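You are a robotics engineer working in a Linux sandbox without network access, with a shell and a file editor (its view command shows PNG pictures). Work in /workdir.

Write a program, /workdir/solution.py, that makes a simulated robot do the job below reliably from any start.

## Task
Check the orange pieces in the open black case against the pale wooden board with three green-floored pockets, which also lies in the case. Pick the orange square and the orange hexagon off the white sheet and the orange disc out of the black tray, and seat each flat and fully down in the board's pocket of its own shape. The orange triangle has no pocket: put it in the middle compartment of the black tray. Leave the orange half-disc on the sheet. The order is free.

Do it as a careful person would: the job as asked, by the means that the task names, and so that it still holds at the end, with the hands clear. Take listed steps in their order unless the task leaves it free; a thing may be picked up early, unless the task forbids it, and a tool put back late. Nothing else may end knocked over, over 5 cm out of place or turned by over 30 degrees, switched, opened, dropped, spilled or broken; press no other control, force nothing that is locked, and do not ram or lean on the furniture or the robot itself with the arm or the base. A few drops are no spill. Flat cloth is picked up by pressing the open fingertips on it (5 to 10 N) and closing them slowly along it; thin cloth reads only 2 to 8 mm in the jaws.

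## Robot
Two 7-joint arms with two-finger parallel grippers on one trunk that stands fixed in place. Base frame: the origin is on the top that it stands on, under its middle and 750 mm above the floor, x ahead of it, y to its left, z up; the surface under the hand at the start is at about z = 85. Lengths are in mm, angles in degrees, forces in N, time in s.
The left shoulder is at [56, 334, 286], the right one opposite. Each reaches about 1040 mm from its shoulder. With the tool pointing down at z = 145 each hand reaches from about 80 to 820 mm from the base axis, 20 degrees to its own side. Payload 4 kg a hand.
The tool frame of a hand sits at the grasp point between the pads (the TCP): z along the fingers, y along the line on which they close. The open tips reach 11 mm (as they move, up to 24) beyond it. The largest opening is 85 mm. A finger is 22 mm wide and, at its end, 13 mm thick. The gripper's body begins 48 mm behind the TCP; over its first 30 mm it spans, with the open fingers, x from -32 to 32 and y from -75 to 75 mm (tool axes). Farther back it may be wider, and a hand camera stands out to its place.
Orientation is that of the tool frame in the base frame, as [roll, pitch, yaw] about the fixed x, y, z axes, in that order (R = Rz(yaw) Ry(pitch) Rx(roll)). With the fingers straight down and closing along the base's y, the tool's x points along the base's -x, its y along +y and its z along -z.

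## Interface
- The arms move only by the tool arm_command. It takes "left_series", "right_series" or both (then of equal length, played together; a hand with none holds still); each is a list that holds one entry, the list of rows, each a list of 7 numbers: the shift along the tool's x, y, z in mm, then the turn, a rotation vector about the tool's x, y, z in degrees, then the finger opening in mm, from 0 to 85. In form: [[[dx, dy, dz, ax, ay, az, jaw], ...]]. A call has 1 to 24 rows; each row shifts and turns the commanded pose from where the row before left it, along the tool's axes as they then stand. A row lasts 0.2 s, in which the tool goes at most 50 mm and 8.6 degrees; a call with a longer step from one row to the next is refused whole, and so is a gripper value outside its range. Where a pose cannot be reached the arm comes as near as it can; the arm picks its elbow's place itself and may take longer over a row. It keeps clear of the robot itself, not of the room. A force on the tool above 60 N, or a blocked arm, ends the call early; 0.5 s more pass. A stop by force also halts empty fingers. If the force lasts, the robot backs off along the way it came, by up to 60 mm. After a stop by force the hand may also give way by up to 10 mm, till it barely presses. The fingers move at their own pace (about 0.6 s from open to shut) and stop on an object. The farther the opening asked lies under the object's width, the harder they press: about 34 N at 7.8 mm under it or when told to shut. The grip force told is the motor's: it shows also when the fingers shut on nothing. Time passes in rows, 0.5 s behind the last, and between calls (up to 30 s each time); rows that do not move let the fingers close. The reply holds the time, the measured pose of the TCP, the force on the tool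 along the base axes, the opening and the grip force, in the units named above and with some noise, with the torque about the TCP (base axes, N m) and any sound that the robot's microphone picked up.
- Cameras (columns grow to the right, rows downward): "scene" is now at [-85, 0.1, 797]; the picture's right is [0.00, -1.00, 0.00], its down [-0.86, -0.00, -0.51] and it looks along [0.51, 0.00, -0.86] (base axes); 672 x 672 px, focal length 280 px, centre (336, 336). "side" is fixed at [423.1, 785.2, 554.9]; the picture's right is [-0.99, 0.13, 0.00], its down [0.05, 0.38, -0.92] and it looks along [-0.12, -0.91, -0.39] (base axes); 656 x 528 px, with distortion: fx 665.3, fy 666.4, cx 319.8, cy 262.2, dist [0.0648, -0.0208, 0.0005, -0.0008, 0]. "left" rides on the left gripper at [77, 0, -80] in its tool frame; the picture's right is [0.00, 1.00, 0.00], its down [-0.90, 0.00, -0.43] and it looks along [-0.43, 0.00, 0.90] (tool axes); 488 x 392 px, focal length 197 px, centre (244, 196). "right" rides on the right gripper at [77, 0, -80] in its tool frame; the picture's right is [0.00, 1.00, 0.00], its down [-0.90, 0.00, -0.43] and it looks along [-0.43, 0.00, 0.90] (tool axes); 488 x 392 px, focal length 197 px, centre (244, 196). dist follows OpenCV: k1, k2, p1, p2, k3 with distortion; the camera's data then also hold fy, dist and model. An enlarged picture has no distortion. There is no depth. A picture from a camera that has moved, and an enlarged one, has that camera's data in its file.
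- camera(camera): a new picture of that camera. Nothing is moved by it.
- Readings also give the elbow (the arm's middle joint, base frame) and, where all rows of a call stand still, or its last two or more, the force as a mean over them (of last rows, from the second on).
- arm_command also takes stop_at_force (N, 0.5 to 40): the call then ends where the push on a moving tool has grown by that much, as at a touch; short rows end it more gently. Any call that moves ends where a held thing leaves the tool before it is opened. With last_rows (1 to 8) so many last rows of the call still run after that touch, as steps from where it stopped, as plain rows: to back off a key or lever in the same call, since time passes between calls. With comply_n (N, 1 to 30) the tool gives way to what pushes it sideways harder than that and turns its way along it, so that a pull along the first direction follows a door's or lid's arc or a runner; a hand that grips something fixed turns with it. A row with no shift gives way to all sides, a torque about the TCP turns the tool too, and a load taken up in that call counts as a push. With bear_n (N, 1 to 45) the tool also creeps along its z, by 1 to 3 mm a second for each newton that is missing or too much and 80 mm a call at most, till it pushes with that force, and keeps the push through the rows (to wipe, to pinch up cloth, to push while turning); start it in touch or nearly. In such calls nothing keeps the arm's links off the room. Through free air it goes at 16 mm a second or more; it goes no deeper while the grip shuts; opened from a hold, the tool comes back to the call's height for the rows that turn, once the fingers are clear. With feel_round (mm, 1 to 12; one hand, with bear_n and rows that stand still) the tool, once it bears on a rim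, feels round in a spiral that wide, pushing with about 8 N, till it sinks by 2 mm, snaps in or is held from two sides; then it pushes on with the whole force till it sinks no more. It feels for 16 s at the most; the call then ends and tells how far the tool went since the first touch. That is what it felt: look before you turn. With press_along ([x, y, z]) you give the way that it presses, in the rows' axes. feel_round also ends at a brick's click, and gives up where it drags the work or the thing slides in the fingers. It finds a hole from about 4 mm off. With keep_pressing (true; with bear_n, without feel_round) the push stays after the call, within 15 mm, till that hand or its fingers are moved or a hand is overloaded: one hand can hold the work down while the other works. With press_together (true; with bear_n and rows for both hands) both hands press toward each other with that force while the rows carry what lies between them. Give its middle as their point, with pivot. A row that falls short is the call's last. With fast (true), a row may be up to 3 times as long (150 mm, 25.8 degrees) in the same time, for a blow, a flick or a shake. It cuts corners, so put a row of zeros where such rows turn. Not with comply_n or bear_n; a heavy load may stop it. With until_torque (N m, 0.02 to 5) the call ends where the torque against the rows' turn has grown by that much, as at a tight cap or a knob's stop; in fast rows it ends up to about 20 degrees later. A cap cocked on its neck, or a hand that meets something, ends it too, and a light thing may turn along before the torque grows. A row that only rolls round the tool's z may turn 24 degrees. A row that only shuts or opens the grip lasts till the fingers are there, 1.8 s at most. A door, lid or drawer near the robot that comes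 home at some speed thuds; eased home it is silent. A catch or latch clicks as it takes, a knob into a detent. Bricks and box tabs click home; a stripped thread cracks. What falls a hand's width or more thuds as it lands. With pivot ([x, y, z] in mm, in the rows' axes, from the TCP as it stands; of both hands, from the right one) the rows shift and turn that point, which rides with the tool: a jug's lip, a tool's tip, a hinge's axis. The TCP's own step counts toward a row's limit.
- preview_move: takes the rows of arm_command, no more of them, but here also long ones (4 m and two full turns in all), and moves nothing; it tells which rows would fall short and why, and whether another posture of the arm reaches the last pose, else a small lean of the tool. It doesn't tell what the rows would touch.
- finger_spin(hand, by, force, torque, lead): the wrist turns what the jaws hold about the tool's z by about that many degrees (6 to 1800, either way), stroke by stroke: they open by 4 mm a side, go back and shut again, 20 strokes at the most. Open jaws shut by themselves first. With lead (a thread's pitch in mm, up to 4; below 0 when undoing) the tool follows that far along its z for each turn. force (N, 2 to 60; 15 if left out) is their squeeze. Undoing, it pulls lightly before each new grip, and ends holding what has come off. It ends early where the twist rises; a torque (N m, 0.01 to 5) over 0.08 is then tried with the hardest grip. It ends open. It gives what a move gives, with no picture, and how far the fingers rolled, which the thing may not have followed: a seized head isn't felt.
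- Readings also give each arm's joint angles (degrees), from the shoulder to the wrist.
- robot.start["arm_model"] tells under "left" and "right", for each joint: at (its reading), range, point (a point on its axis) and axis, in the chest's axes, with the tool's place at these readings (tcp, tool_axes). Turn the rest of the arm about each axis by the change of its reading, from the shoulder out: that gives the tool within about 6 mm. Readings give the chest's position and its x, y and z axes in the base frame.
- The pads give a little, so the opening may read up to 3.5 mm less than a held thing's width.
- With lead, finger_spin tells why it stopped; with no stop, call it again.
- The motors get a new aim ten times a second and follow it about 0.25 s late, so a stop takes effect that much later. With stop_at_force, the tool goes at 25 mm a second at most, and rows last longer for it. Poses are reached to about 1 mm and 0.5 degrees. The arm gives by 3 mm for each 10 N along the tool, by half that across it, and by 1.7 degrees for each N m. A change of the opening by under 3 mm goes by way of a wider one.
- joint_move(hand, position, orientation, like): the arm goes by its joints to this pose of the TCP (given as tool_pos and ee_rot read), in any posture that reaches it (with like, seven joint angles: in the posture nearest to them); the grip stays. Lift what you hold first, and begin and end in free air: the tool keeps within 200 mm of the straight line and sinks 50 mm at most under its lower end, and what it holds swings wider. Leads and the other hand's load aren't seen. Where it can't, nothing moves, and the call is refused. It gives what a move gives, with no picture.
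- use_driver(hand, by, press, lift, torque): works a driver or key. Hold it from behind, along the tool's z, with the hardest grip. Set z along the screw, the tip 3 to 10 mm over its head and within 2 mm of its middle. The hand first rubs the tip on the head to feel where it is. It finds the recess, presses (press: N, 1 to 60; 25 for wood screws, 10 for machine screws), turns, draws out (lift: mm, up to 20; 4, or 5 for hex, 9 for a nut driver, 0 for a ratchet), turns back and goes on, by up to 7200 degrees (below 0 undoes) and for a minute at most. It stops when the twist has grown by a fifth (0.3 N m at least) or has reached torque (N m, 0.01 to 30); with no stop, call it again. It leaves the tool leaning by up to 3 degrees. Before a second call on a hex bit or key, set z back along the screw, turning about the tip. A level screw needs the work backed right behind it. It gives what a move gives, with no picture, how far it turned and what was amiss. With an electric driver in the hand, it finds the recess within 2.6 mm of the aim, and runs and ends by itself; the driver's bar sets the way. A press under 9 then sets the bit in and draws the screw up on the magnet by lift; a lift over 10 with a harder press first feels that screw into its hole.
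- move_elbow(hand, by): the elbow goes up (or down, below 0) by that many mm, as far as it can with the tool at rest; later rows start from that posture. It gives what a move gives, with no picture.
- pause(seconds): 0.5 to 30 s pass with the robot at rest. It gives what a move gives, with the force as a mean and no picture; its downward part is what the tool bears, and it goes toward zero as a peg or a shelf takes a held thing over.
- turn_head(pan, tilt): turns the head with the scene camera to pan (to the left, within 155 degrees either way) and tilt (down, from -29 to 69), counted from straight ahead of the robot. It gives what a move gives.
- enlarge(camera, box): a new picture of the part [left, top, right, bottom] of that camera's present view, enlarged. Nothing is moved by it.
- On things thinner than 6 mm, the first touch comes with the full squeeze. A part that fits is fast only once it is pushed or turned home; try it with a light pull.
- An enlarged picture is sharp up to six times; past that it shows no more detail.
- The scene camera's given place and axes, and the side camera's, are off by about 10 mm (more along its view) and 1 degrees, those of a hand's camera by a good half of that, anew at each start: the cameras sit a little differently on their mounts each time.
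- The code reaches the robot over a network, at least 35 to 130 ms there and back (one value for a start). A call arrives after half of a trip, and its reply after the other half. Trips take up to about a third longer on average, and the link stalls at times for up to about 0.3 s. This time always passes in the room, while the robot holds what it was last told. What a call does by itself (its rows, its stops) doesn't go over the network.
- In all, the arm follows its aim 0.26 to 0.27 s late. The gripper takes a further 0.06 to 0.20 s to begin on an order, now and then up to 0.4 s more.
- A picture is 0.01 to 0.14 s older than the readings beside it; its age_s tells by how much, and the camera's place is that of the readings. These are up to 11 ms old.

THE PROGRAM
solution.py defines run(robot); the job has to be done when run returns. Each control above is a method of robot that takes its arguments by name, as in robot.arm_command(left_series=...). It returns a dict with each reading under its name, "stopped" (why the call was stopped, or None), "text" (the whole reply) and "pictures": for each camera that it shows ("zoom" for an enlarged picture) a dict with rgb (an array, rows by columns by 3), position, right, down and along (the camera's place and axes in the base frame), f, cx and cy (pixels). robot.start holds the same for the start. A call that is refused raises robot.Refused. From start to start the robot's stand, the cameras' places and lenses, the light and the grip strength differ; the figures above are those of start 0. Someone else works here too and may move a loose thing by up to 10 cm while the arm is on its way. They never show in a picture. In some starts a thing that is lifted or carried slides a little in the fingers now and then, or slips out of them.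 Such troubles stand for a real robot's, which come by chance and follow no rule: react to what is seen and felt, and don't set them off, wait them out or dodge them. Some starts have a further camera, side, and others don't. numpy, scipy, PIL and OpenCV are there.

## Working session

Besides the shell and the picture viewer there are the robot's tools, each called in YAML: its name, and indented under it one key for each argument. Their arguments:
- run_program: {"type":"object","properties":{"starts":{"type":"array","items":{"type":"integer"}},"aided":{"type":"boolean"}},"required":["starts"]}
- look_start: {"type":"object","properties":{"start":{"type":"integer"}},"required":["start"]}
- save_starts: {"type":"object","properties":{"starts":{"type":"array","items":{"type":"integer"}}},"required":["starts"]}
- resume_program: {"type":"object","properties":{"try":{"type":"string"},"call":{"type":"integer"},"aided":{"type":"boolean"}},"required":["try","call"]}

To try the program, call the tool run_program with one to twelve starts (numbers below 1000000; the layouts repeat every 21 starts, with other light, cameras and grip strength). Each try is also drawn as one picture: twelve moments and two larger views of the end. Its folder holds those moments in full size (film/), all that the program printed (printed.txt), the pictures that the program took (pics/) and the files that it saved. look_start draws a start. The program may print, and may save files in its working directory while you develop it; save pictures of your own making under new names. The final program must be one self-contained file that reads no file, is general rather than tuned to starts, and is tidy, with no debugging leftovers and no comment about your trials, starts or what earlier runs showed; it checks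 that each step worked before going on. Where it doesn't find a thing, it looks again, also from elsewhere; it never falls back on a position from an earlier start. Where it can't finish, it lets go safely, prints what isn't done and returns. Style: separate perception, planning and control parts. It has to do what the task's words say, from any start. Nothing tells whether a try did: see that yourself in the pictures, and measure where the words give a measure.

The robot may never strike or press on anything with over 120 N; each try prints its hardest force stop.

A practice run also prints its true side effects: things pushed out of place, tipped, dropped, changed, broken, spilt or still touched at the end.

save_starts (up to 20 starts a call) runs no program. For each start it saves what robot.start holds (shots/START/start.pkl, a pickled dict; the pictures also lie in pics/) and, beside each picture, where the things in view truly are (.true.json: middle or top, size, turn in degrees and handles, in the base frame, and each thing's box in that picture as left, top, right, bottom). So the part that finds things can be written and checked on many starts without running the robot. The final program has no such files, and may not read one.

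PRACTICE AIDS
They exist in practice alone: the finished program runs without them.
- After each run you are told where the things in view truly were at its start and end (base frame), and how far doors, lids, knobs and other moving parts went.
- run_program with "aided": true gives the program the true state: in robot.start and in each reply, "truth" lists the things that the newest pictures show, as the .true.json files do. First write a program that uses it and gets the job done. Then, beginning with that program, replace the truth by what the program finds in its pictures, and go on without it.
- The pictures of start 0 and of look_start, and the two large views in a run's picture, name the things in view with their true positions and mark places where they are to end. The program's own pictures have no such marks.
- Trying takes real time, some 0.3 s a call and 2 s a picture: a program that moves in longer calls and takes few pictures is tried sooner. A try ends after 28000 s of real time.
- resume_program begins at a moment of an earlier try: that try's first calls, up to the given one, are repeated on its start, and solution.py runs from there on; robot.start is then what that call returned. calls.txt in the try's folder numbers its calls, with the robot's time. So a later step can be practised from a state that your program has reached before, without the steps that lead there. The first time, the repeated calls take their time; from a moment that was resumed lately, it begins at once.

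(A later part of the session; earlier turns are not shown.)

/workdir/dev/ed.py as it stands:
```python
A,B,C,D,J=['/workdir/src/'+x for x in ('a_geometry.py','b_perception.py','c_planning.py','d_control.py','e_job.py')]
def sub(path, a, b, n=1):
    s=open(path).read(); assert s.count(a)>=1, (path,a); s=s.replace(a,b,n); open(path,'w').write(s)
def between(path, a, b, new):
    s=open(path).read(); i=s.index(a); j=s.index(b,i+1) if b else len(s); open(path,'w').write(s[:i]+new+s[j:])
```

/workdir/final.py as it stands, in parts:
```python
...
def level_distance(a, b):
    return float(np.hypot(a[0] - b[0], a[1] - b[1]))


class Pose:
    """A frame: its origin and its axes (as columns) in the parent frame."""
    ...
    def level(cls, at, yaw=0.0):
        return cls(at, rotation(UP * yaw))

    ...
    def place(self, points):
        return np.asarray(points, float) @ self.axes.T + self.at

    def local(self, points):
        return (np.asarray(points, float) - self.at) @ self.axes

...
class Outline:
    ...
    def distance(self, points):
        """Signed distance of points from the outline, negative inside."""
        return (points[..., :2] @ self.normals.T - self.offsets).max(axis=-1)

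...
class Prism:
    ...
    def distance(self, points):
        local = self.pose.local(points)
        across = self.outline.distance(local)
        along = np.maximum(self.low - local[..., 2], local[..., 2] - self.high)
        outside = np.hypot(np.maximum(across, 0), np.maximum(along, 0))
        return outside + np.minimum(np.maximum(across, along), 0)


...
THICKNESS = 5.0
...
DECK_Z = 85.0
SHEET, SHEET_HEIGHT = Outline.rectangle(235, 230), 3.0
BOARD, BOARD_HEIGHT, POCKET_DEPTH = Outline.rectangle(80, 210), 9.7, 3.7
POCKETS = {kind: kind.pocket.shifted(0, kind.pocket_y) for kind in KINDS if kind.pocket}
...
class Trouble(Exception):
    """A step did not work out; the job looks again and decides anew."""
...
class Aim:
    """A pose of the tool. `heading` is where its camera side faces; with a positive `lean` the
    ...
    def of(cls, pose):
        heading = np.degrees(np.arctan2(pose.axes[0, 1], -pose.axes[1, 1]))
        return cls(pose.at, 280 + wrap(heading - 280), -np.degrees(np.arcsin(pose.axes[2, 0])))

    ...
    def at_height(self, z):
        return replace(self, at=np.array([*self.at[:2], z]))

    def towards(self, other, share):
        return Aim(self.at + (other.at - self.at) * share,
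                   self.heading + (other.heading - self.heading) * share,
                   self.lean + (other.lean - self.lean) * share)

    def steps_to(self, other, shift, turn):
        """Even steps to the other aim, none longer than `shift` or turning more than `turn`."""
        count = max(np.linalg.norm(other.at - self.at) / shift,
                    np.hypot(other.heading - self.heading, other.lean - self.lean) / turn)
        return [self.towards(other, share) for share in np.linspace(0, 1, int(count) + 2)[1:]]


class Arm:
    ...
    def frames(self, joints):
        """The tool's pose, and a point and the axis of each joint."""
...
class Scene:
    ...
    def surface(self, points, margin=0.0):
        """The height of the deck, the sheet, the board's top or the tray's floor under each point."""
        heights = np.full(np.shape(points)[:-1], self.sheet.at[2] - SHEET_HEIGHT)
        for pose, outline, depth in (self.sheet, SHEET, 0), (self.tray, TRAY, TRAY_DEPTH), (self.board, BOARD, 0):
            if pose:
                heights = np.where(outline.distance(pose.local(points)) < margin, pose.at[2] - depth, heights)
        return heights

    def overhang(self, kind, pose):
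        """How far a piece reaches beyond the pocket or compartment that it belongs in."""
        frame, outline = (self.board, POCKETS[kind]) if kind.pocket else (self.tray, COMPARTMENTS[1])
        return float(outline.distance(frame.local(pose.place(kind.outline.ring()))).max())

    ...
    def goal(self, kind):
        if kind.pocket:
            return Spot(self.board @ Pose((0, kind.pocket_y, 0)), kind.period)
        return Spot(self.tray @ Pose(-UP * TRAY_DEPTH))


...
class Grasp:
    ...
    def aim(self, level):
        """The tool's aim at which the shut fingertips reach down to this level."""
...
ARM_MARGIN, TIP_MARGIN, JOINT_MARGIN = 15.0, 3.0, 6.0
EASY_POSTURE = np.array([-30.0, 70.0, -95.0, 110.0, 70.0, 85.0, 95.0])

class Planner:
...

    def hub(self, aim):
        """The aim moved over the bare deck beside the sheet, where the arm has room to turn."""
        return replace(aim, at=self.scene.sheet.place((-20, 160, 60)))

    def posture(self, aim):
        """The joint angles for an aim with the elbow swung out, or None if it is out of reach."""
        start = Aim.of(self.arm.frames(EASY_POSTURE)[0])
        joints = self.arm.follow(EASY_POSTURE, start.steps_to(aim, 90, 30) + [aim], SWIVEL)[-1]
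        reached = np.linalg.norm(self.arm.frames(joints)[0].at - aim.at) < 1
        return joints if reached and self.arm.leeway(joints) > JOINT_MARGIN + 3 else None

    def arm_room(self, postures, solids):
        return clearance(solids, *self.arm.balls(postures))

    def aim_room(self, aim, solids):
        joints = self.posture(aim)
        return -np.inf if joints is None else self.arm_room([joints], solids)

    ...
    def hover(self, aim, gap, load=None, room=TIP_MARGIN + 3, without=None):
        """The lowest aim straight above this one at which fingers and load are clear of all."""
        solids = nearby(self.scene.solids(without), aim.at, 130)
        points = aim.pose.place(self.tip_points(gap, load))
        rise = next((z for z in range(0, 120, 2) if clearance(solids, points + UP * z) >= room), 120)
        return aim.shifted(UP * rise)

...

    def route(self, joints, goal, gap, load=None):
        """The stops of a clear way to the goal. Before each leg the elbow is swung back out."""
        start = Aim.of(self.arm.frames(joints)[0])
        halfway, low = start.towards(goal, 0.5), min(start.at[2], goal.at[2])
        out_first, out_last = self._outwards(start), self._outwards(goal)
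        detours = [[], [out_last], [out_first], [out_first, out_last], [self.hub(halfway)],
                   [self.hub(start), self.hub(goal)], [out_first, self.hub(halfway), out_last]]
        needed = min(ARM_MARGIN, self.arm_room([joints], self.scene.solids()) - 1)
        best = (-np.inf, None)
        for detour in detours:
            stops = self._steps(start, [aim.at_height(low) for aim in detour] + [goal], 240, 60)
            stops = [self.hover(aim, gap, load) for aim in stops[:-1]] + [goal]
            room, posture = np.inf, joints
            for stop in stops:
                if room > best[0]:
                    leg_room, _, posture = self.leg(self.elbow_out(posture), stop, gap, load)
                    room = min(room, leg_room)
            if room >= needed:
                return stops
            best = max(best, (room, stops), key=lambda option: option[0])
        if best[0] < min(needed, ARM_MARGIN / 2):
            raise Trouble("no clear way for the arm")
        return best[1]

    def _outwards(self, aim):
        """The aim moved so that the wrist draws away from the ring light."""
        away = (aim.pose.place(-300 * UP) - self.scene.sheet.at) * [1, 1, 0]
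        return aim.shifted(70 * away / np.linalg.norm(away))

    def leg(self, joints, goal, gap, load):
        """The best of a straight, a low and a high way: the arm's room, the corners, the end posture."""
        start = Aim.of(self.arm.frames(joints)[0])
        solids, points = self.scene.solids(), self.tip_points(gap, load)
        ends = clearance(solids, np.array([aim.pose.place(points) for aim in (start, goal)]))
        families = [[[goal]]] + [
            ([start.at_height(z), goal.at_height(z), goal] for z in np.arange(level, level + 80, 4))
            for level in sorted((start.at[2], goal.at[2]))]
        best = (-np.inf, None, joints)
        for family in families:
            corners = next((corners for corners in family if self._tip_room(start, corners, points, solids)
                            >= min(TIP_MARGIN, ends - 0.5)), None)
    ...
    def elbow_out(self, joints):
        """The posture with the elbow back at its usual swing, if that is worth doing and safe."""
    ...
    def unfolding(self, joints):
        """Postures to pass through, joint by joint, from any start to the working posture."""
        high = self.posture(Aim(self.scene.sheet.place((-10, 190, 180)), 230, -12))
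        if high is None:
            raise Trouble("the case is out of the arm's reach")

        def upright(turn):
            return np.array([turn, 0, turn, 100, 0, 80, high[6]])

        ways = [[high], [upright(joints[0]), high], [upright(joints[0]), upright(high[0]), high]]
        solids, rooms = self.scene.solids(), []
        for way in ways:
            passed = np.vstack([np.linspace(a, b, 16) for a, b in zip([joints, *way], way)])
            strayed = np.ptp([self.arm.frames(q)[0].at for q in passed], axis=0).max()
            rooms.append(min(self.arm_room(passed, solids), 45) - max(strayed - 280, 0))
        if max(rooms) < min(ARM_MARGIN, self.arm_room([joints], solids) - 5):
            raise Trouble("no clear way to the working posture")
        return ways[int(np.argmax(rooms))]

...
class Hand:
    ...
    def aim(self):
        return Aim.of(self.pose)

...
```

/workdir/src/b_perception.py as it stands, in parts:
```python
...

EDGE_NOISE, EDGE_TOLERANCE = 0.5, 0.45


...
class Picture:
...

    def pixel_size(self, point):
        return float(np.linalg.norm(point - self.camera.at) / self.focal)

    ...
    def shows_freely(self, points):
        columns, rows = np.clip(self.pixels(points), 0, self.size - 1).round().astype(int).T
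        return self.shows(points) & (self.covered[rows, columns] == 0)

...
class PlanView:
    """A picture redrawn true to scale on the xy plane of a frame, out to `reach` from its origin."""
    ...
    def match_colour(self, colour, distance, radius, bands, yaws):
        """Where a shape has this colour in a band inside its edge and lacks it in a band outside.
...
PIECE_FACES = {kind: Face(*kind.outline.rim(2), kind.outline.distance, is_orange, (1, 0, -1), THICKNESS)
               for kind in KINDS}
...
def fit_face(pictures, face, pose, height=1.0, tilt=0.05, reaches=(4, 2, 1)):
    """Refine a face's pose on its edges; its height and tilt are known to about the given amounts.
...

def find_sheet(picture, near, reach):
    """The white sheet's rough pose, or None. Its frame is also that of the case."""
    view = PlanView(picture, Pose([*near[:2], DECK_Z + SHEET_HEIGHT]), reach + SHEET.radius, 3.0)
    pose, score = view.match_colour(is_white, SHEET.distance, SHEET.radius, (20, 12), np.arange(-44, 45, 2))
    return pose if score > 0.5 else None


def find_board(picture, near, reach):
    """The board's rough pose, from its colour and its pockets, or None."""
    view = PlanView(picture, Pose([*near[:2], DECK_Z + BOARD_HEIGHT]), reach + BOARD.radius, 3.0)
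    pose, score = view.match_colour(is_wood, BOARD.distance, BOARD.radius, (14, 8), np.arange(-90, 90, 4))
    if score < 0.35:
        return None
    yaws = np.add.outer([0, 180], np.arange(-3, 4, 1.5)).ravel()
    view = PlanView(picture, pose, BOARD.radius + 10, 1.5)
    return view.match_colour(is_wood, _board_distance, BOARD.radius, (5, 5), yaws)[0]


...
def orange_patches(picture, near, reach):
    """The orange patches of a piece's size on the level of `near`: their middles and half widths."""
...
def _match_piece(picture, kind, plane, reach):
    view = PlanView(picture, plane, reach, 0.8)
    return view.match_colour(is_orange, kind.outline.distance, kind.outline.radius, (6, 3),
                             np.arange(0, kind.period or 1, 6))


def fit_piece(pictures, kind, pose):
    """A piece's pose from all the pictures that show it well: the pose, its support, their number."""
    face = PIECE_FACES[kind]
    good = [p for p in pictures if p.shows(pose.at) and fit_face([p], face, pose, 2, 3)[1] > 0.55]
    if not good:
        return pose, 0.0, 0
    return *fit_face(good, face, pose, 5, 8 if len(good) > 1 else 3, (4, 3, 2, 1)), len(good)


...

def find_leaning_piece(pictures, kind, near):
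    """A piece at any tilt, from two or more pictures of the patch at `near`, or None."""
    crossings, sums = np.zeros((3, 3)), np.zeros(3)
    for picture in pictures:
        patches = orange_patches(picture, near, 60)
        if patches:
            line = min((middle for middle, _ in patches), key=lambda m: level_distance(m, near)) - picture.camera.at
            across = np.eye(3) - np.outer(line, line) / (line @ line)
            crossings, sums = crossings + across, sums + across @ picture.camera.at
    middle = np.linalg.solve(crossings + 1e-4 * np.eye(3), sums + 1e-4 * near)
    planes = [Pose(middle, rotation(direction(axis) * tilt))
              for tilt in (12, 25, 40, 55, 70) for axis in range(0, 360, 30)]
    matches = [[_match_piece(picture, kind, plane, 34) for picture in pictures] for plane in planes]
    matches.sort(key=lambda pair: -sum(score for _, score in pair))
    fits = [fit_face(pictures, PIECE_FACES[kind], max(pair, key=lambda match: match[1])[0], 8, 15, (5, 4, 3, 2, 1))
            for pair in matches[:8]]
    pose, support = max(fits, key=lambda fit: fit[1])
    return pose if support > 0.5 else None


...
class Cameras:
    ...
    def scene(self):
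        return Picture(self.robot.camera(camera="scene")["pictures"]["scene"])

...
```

View /workdir/start0/pics/000_scene.png

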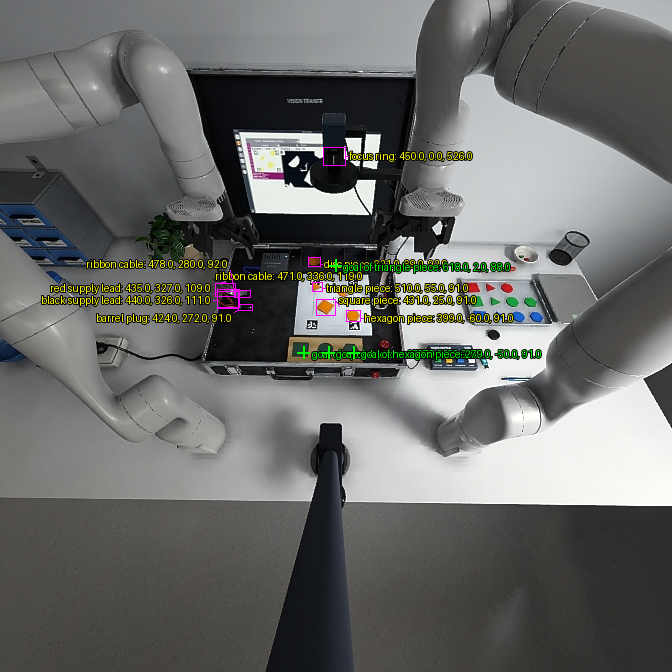

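```bash
cd /workdir && cat dev/hook.py dev/t10.py dev/lg.py dev/mont.py; cat runs/008_start0/printed.txt | head -150; ls runs/008_start0 | head -20
```

```text
# ---- practice-only recorder
import pickle, sys, traceback, time as _time
_run = run
class _Rec:
    def __init__(s, robot):
        s._r = robot; s.start = robot.start; s.Refused = robot.Refused; s.log = []; s.pics = []; s.last = robot.start
    def __getattr__(s, name):
        f = getattr(s._r, name)
        def call(**kw):
            fr = sys._getframe(1); tags = []
            while fr: tags.append(fr.f_code.co_name); fr = fr.f_back
            tag = '/'.join(t for t in tags[::-1] if not t.startswith('_') and t not in ('run', 'run_path', '<module>', '_call', 'hand_shot', 'hand_picture', 'picture', 'main', '_play'))
            r = f(**kw)
            if 'left_tool_pos' in r: s.last = r
            s.log.append(dict(call=name, kw=kw, tag=tag, **{a: b for a, b in r.items() if a != 'pictures'}))
            for c, p in (r.get('pictures') or {}).items():
                s.pics.append(dict(p, tag=tag[-40:], cam=c, n=len(s.log), truth=r.get('truth'), state={a: b for a, b in s.last.items() if a != 'pictures'}))
            return r
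        return call
def run(robot):
    rec = _Rec(robot); t = _time.process_time()
    try: _run(rec)
    except Exception: traceback.print_exc(file=sys.stdout)
    print('cpu', round(_time.process_time() - t), 'time', rec.last['time'], 'calls', len(rec.log), 'pics', len(rec.pics))
    pickle.dump(dict(log=rec.log, pics=rec.pics, start=dict(robot.start)), open('out.pkl', 'wb'))
from ld import *
d=load('008_start0')
arm=Arm(d['start'],'left')
sc=Scene(Pose.level((450,-1,88),.15),Pose.level((279.5,16.4,94.6)),Pose.level((618.4,.2,117)))
pl=Planner(arm,sc)
q=np.array(d['log'][-1]['left_joint angles'])
print(arm.frames(q)[0].at,arm.swivel(q),pl.arm_room([q],sc.solids()))
c,r=arm.balls([q])
for k,s in enumerate(sc.solids()):
    dd=s.distance(c[0])-r
    if dd.min()<40: print(k,dd.argmin(),dd.min())
goal=next(pl.viewpoints(sc.board.at,SURVEY_VIEWS)); print(goal)
old=pl.leg
def leg(j,g,gap,load):
    o=old(j,g,gap,load); print('  leg',arm.frames(j)[0].at,'->',g,round(o[0],1),o[1] and len(o[1])); return o
pl.leg=leg
try: pl.route(q,goal,85.3)
except Trouble as t: print(t)
import pickle,sys,numpy as np
d=pickle.load(open(sys.argv[1]+'/out.pkl','rb')); a,b=int(sys.argv[2]),int(sys.argv[3])
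pi={p['n']:i for i,p in enumerate(d['pics'])}
for n,l in enumerate(d['log'],1):
    if a<=n<=b:
        tag='/'.join(l['tag'].split('/')[1:])[-42:]
        if 'left_tool_pos' in l:
            rows=len(l['kw'].get('left_series',[[]])[0])
            print(n,l['call'][:4],tag,rows,l['time'],l['left_tool_pos'],l['left_ee_rot'],'gap',l['left_finger_gap'],l['left_gripper_force'],l['left_force'],(l['stopped'] or '')[:50])
        else: print(n,'PIC',pi.get(n),tag)
import pickle,sys,numpy as np,cv2
o=pickle.load(open(sys.argv[1]+'/out.pkl','rb'))
idx=eval(sys.argv[2]) if len(sys.argv)>2 else range(len(o['pics']))
nc=int(sys.argv[3]) if len(sys.argv)>3 else 4
ims=[(i,o['pics'][i]) for i in idx]
W=max(p['rgb'].shape[1] for i,p in ims);H=max(p['rgb'].shape[0] for i,p in ims)
M=np.zeros((H*((len(ims)+nc-1)//nc),W*nc,3),np.uint8)
for k,(i,p) in enumerate(ims):
    m=np.ascontiguousarray(p['rgb']).copy(); cv2.putText(m,f"{i} {p.get('tag','')}",(4,16),0,.5,(255,0,255),1)
    M[k//nc*H:k//nc*H+m.shape[0],k%nc*W:k%nc*W+m.shape[1]]=m
cv2.imwrite('/workdir/m1.png',M[...,::-1])
sheet [448.2  -8.3  88. ] -0.02 0.26
cal [-0.6  1.9  5.2 -0.3  0.4 -0.4  0.1] [279.7  19.3  94.6] 0.04 [1.  1.  1.  0.9 1.  1.  1. ]
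board [279.8  19.3  94.6] 0.04 1.0
sheet [450.4  -0.7  88. ] 0.21 0.91
tray [618.4   0.9 117. ] 0.54
  half-disc [488.5 -24.7  91.7] 126.92 1.27 False
  square [431.9  24.2  91.9] 57.1 1.41 False
  triangle [511.2  59.2  93.2] 90.92 3.98 False
  hexagon [400.4 -60.6  92.6] -0.01 0.58 False
  disc [621.8  67.9  94.1] -2.53 0.04 False
GRASP square 237.1 -20 0 10
   look square [431.8  24.3  92. ] 56.94 1.24 1.0
   floor 88.0 87.94 [-0.6 -0.3  1.7]
   gap 41.2 41.0 [0.2, -0.2, 1.2] [-0.6 -0.5 -0.1]
   look square [432.8  23.4 103.2] 57.18 2.41 1.0
   look square [280.2  90.7 106.8] -0.11 2.25 0.92
board [279.5  19.7  94.6] 0.03 0.76
   look square [279.8  89.1  97.5] -0.17 2.52 0.92
   down True [0.3 0.2 2.2] -1.31
   look square [280.   89.5  96.6] -0.14 1.91 1.0
GRASP hexagon 329.99 -20 0 10
   look hexagon [400.4 -61.1  92.6] 0.18 0.53 1.0
   floor 88.0 88.04 [-0.6  0.2  1.4]
   gap 38.2 38.0 [-0.1, -0.7, -0.6] [-0.7  0.1  0.2]
   look hexagon [399.8 -60.2 104.4] 1.43 4.42 0.81
Looking again: the left arm was stopped: stopped in row 7 (left hand): the held thing left the tool; the commanded pose is now the measured one.
board [279.7  19.3  94.6] 0.05 0.95
sheet [450.  -1.  88.] 0.18 0.83
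tray [618.4   0.9 117. ] 0.54
  half-disc [487.9 -25.   91.7] 126.82 1.73 False
  triangle [511.   59.   93.6] 91.28 5.65 False
  hexagon [621.9  67.1 100.2] 42.41 1.25 False
  disc [621.9  68.   93.6] -1.9 0.88 False
  square [279.8  89.1  95.8] -0.14 0.97 True
GRASP hexagon 252.41 0 1 6
   look hexagon [620.9  64.7 100.2] 41.27 1.3 0.5
Looking again: the hexagon is not where it was expected.
board [279.7  19.2  94.6] 0.03 0.94
sheet [449.9  -0.9  88. ] 0.18 0.83
tray [618.4   0.9 117. ] 0.54
  half-disc [488.  -24.9  91.6] 126.78 1.52 False
  triangle [511.   59.1  93.4] 91.17 5.68 False
  disc [621.9  68.1  93.7] 2.24 0.34 False
  hexagon [331.8 -52.9  96.5] 50.56 10.24 False
  square [279.9  89.2  96.5] -0.12 0.45 True
GRASP disc 270.54 0 2 7
   look disc [621.8  68.   93.6] -12.08 0.08 0.88
   floor 88.57 89.0 [ 0.2 -0.2  0.7]
   gap 40.6 41.08 [0.0, -0.1, -0.2] [ 0.3 -0.7  0.2]
   look disc [620.3  69.2 127.9] -11.21 0.9 0.81
Looking again: the disc is not in the hand.
While getting clear: the left arm was stopped: stopped in row 1 (left hand): the held thing left the tool; the commanded pose is now the measured one.
board [279.8  19.2  94.6] 0.03 0.78
sheet [450.2  -1.2  88. ] 0.16 0.83
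tray [618.4   0.9 117. ] 0.54
  half-disc [488.2 -24.9  92. ] 126.86 1.32 False
  triangle [511.   58.9  93.4] 90.75 3.17 False
  hexagon [331.9 -53.1  96.3] 50.77 10.19 False
  disc [283.5  21.   97.9] -4.13 8.17 False
  square [279.5  89.1  97.3] -0.07 4.05 False
GRASP square 179.93 0 0 10
   look square [279.1  89.1  97.1] -0.21 2.98 0.75
   floor 94.64 94.81 [-0.1  0.5  1.6]
   gap 33.2 41.0 [0.5, 0.4, 3.7] [-0.2  0.5 -1.2]
Looking again: the fingers did not get hold of the square.
board [279.8  16.8  94.6] -0.09 0.72
sheet [450.2  -1.   88. ] 0.17 0.83
tray [618.4   0.9 117. ] 0.54
  half-disc [488.2 -24.8  92. ] 126.85 1.49 False
  triangle [511.1  59.   93.6] 91.0 4.7 False
  hexagon [332.5 -54.3  97.4] 53.73 7.85 False
  disc [282.1  17.9  98.3] 2.33 5.67 False
  square [279.9  84.8  96.3] -0.11 0.69 True
GRASP disc 210.54 0 0 10
   look disc [281.8  17.9  98.2] 19.2 5.47 1.0
   floor 94.64 94.53 [ 0.2 -0.7  1.8]
   gap 40.7 41.08 [1.1, -0.2, 0.3] [ 0.1 -0.7  0.4]
   look disc [283.3  18.3 111.7] 17.85 6.59 0.92
   look disc [279.1  16.8 108. ] 13.79 2.58 0.85
board [279.2  16.8  94.6] -0.05 0.57
   look disc [280.4  16.4  97.5] 22.95 2.2 0.96
   down True [-0.7  0.3  2.6] -0.65
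   look disc [279.6  16.2  95.2] 20.94 0.45 1.0
GRASP triangle 241.0 -10 0 10
   look triangle [511.1  59.   93.6] 91.0 4.7 0.0
Looking again: the triangle is not where it was expected.
board [279.6  16.6  94.6] -0.08 0.92
sheet [450.3  -0.9  88. ] 0.17 0.84
tray [618.4   0.9 117. ] 0.54
  half-disc [488.2 -24.8  91.8] 126.82 1.57 False
  triangle [448.5  93.5  91.6] 89.92 1.54 False
  hexagon [332.5 -54.4  97.1] 53.96 7.42 False
  disc [279.5  16.   95.9] 0.75 0.98 True
  square [279.8  85.   96. ] -0.28 0.89 True
GRASP triangle 299.92 -10 0 10
   look triangle [448.4  93.7  91.5] 89.76 1.48 1.0
   floor 88.0 87.92 [-0.5 -0.3  1.2]
   gap 32.0 32.09 [-0.4, -1.1, 0.0] [-0.7 -0.3 -0.3]
   look triangle [450.2  97.1 101.4] 98.38 18.57 0.83
Looking again: no clear way for the arm.
board [279.5  16.5  94.6] -0.07 0.92
sheet [449.7  -1.4  88. ] 0.11 0.83
tray [618.4   0.9 117. ] 0.54
  half-disc [487.9 -25.   91.9] 126.88 0.91 False
  hexagon [332.6 -54.6  96.6] 53.97 9.53 False
  disc [279.3  16.   95.6] -1.63 0.78 True
  square [279.6  84.8  95.8] -0.55 1.26 True
  triangle [449.6 162.4  89.5] 89.23 2.76 False
GRASP hexagon 323.97 0 0 10
   look hexagon [332.5 -54.6  96.6] 53.13 9.61 1.0
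   floor 94.64 94.42 [0.2 0.  1.6]
   gap 38.6 38.13 [1.1, -1.0, 0.7] [ 0.2  0.1 -0.1]
   look hexagon [332.4 -54.1 107.6] 68.72 30.42 0.35
Looking again: the hexagon is not where it was expected.
While setting down: the left arm was stopped: stopped in row 1 (left hand): the held thing left the tool; the commanded pose is now the measured one.
board [279.8  16.7  94.6] -0.02 0.91
sheet [449.8  -0.9  88. ] 0.15 0.89
tray [618.4   0.2 117. ] 0.54
  half-disc [488.  -24.6  92.1] 126.53 3.56 False
  disc [279.6  16.1  96. ] -1.55 1.63 True
  square [279.9  85.1  96. ] -0.4 1.23 True
  hexagon [445.3 168.8  94.1] 36.54 11.14 False
GRASP hexagon 186.54 0 0 10
   look hexagon [445.3 168.9  94.1] 36.62 11.06 0.79
   gap 38.5 38.15 [-0.2, -0.6, 0.9] [ 0.  -0.9 -0. ]
   look hexagon [446.6 169.6 102.7] 34.72 9.89 0.9
   look hexagon [278.2 -54.8 108.1] 62.06 3.3 0.92
board [279.4  17.   94.6] -0.04 0.49
   look hexagon [278.9 -53.6 100.2] 59.81 3.05 0.96
   down True [0.8 0.3 0.3] -1.06
   look hexagon [279.1 -53.6  95.5] 60.93 5.53 0.98
Looking again: the hexagon did not settle in its place.
board [279.5  16.4  94.6] -0.11 0.83
sheet [450.1  -1.   88. ] 0.15 0.89
tray [618.4   0.2 117. ] 0.54
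  half-disc [488.1 -24.8  91.9] 125.76 3.17 False
  hexagon [278.3 -54.5  94.8] 0.53 0.77 True
  disc [279.3  15.9  94.9] 2.35 0.69 True
  square [279.6  85.   95.5] -0.38 0.59 True
  triangle [463.9 169.4  89.7] 80.62 2.63 False
GRASP triangle 230.62 0 0 10
   look triangle [463.5 169.1  89.7] 80.94 2.67 0.77
   floor 85.0 85.0 [-0.4  0.3  1.2]
   gap 32.2 32.1 [-0.6, 0.6, 0.3] [-0.6 -0.8 -0.1]
   look triangle [461.2 167.7 101.5] 85.96 9.26 0.83
   look triangle [620.4   0.9  99.7] 121.72 3.1 0.69
   look triangle [618.4   1.4  93.6] 120.67 1.26 0.96
   down True [-0.1 -0.4 -0.6] -15.95
   look triangle [618.4   1.3  92.9] 121.09 1.19 1.0
Looking again: no clear way for the arm.
calls.txt
film
film.png
mount.pkl
mount2.pkl
mount3.pkl
out.pkl
pics
printed.txt
solution.py
```

```bash
cd /workdir && cp -r src dev/src_v1 && cat > /tmp/e1.py <<'EOF'
import sys; sys.path.insert(0,'/workdir/dev')
from ed import *
# ---- perception
between(B,'def find_sheet(','def find_board(','''def find_sheet(picture, near, reach):
    """The white sheet's rough pose on the level of `near`, or None. Its frame is also that of the case."""
    view = PlanView(picture, Pose(near), reach + SHEET.radius, 3.0)
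    pose, score = view.match_colour(is_white, SHEET.distance, SHEET.radius, (20, 12), np.arange(-44, 45, 2))
    return pose if score > 0.5 else None


''')
sub(B,'''    """The board's rough pose, from its colour and its pockets, or None."""
    view = PlanView(picture, Pose([*near[:2], DECK_Z + BOARD_HEIGHT]), reach + BOARD.radius, 3.0)''','''    """The board's rough pose on the level of `near`, from its colour and its pockets, or None."""
    view = PlanView(picture, Pose(near), reach + BOARD.radius, 3.0)''')
sub(B,'''    def pixel_size(self, point):''','''    def seen_at_height(self, point, z):
        """Where the line of sight to a point passes this height."""
        line = point - self.camera.at
        return self.camera.at + line * (z - self.camera.at[2]) / line[2]

    def pixel_size(self, point):''')
between(B,'def fit_piece(','def find_leaning_piece(','''def refit_piece(picture, kind, pose, height, tilt):
    """A piece that should be at about this pose, from one picture: its pose and its support.

    One picture tells little of height and tilt, so they are given up only on clear evidence.
    """
    kept, free = (fit_face([picture], PIECE_FACES[kind], pose, *spread, (5, 3, 2, 1))
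                  for spread in ((height, tilt), (2, 10)))
    return free if free[1] > kept[1] + 0.15 else kept


def fit_piece(pictures, kind, pose, resting_heights):
    """A piece's pose and its support, from the pictures that show it well.

    It is taken to lie flat at one of the heights that are possible there, unless another pose
    explains its edges clearly better.
    """
    face = PIECE_FACES[kind]
    good = [p for p in pictures if p.shows_freely(pose.place(face.points)).mean() > 0.9
            and fit_face([p], face, pose, 2, 3)[1] > 0.55]
    if not good:
        return pose, 0.0
    free, support = fit_face(good, face, pose, 5, 8 if len(good) > 1 else 3, (4, 3, 2, 1))
    flats = [fit_face(good, face, Pose.level(good[0].seen_at_height(free.at, z), free.yaw), 0.15)
             for z in resting_heights(free.at)]
    flat = max(flats, key=lambda fit: fit[1])
    return flat if flat[1] > support - FLAT_ALLOWANCE else (free, support)


def find_pieces(pictures, near, reach, resting_heights):
    """The pieces that lie about level, as {kind: pose}, and the patches that none of them explains."""
    fits, patches = [], []
    for picture in pictures[::-1]:
        for middle, size in orange_patches(picture, near, reach):
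            patches.append(middle)
            sure = {kind: pose for support, kind, pose in fits if support > 0.85}
            if size < 28 and any(level_distance(middle, pose.at) < 8 for pose in sure.values()):
                continue
            for kind in (kind for kind in KINDS if kind not in sure):
                pose, score = _match_piece(picture, kind, Pose(middle), size + 12)
                if score > 0.55:
                    pose, support = fit_piece(pictures, kind, pose, resting_heights)
                    fits.append((support, kind, pose))
    pieces = {}
    for support, kind, pose in sorted(fits, key=lambda fit: -fit[0]):
        if support > 0.6 and all(level_distance(pose.at, other.at) > 14 for other in pieces.values()):
            pieces.setdefault(kind, pose)
    return pieces, [middle for middle in patches
                    if all(level_distance(middle, pose.at) > 14 for pose in pieces.values())]


''')
sub(B,'EDGE_NOISE, EDGE_TOLERANCE = 0.5, 0.45','EDGE_NOISE, EDGE_TOLERANCE = 0.5, 0.45\nFLAT_ALLOWANCE = 0.08')
# ---- planning
sub(C,'''    def overhang(self, kind, pose):''','''    def resting_heights(self, point):
        """The heights that the top of a piece can have if it lies flat at this point."""
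        top = float(self.surface(point)) + THICKNESS
        in_pocket = any(pocket.distance(self.board.local(point)) < -8 for pocket in POCKETS.values())
        return [top, top - POCKET_DEPTH] if in_pocket else [top]

    def overhang(self, kind, pose):''')
between(C,'    def route(self','    def _outwards(','''    def route(self, joints, goal, gap, load=None):
        """The stops of a clear way to the goal. Before each leg the elbow is swung back out."""
        start, solids = Aim.of(self.arm.frames(joints)[0]), self.scene.solids()
        low = min(start.at[2], goal.at[2])
        places = [self.scene.sheet.place((x, y, 0)) for x, y in STATIONS]
        stations = [self._outwards(start), self._outwards(goal)] + [
            replace(aim, at=place) for place in places for aim in (start, start.towards(goal, 0.5), goal)]
        stations = [aim.at_height(low) for aim in stations]
        available = min(self.arm_room([joints], solids), self.aim_room(goal, solids)) - 1
        for margin in ARM_MARGIN, ARM_MARGIN / 2:
            stops = self._search(joints, [goal, *stations], gap, load, min(margin, max(available, 0)))
            if stops:
                return stops
        raise Trouble("no clear way for the arm")

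    def _search(self, joints, stations, gap, load, margin):
        """The shortest way to the first of the stations by way of the others, or None."""
        def effort(a, b):
            return level_distance(a.at, b.at) + 2 * np.hypot(a.heading - b.heading, a.lean - b.lean)

        queue, order, closed, solids = [], itertools.count(), set(), self.scene.solids()

        def branch_out(spent, posture, stops):
            here = Aim.of(self.arm.frames(posture)[0])
            for index, station in enumerate(stations):
                cost = spent + effort(here, station) + 30
                guess = cost + effort(station, stations[0]) + 30 * bool(index)
                heapq.heappush(queue, (guess, next(order), cost, index, posture, stops))

        branch_out(0.0, joints, [])
        for _ in range(SEARCH_LIMIT):
            while queue and queue[0][3] in closed:
                heapq.heappop(queue)
            if not queue:
                break
            _, _, spent, index, posture, stops = heapq.heappop(queue)
            station = self.hover(stations[index], gap, load) if index else stations[0]
            if index and self.aim_room(station, solids) < margin:
                closed.add(index)
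                continue
            more, posture = self._passage(posture, station, gap, load, margin)
            if more and not index:
                return stops + more
            if more:
                closed.add(index)
                branch_out(spent, posture, stops + more)
        return None

    def _passage(self, joints, goal, gap, load, margin):
        """The stops of the direct way to the goal, if it is clear, and the posture at its end."""
        stops = Aim.of(self.arm.frames(joints)[0]).steps_to(goal, 240, 60)
        stops = [self.hover(aim, gap, load) for aim in stops[:-1]] + [goal]
        for stop in stops:
            room, _, joints = self.leg(self.elbow_out(joints), stop, gap, load)
            if room < margin:
                return None, None
        return stops, joints

''')
between(C,'    def hub(self','    def posture(self','''    def rest(self):
        """An aim high over the bare deck beside the sheet, where the arm has room to turn."""
        return Aim(self.scene.sheet.place((-10, 190, 180)), 230, -12)

''')
sub(C,'high = self.posture(Aim(self.scene.sheet.place((-10, 190, 180)), 230, -12))','high = self.posture(self.rest())')
sub(C,'EASY_POSTURE = ','''STATIONS = [(-20, 160), (140, 130), (-130, 140), (-175, 20), (-175, -70), (60, 200)]  # round the sheet
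SEARCH_LIMIT = 150
EASY_POSTURE = ''')
EOF
python3 /tmp/e1.py && grep -n "find_board(\|find_sheet(\|\.hub(" src/*.py | cut -c1-170; cat dev/t6.py
```

```text
src/b_perception.py:226:def find_sheet(picture, near, reach):
src/b_perception.py:233:def find_board(picture, near, reach):
src/b_perception.py:344:    fits = [fit_face([picture], BOARD_FACE, find_board(picture, board.at, 40) or board, 20, 3, (5, 3, 1.5))
src/e_job.py:73:            board = find_board(picture, ahead, 400)
src/e_job.py:74:            sheet = board and find_sheet(picture, board.at, 250)
src/e_job.py:80:        rough = find_sheet(picture, self.scene.sheet.at, 40)
src/e_job.py:90:            rough = find_board(pictures[-1], self.scene.board.at, 130)
src/e_job.py:110:            self.scene.board = find_board(self.cameras.scene(), self.scene.sheet.at, 300) or self.scene.board
src/e_job.py:129:            scene.board = find_board(self.cameras.scene(), scene.sheet.at, 300) or scene.board
from ld import *
for r in ('008_start0','008_start2'):
    d=load(r)
    print(d['mount'],d['board'].at,d['cams'].offset)
    ims=[]
    for i,p in enumerate(d['pics']):
        if p['tag'].endswith('look_at'):
            P=d['P'][i]; T=d['T'][i]
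            tr=truth(p)
            k=min(tr,key=lambda k:level_distance(tr[k]['centre'],T.place((0,0,20))))
            if level_distance(tr[k]['centre'],T.place((0,0,20)))>25: continue
            t=tr[k]; pose=tpose(k,t)
            out=[]
            for h,ti in ((.05,.05),(.7,1.5),(2,10)):
                f,s=fit_face([P],PIECE_FACES[k],pose,h,ti,(5,3,2,1))
                out.append(f'{f.at-pose.at} {f.tilt:4.1f} {s:.2f}')
            print(i,p['tag'][-20:-8].rjust(12),k.name[:4],t['centre'][2],t['tilt'],*out,sep=' | ')
            if r.endswith('0') and len(ims)<12:
                im=p['rgb'].copy(); im[P.covered>0,2]=200; ims.append(im)
    if ims: cv2.imwrite('../m1.png',np.vstack([np.hstack([cv2.resize(a,(366,294)) for a in ims[i:i+4]]) for i in (0,4,8)])[...,::-1])
```

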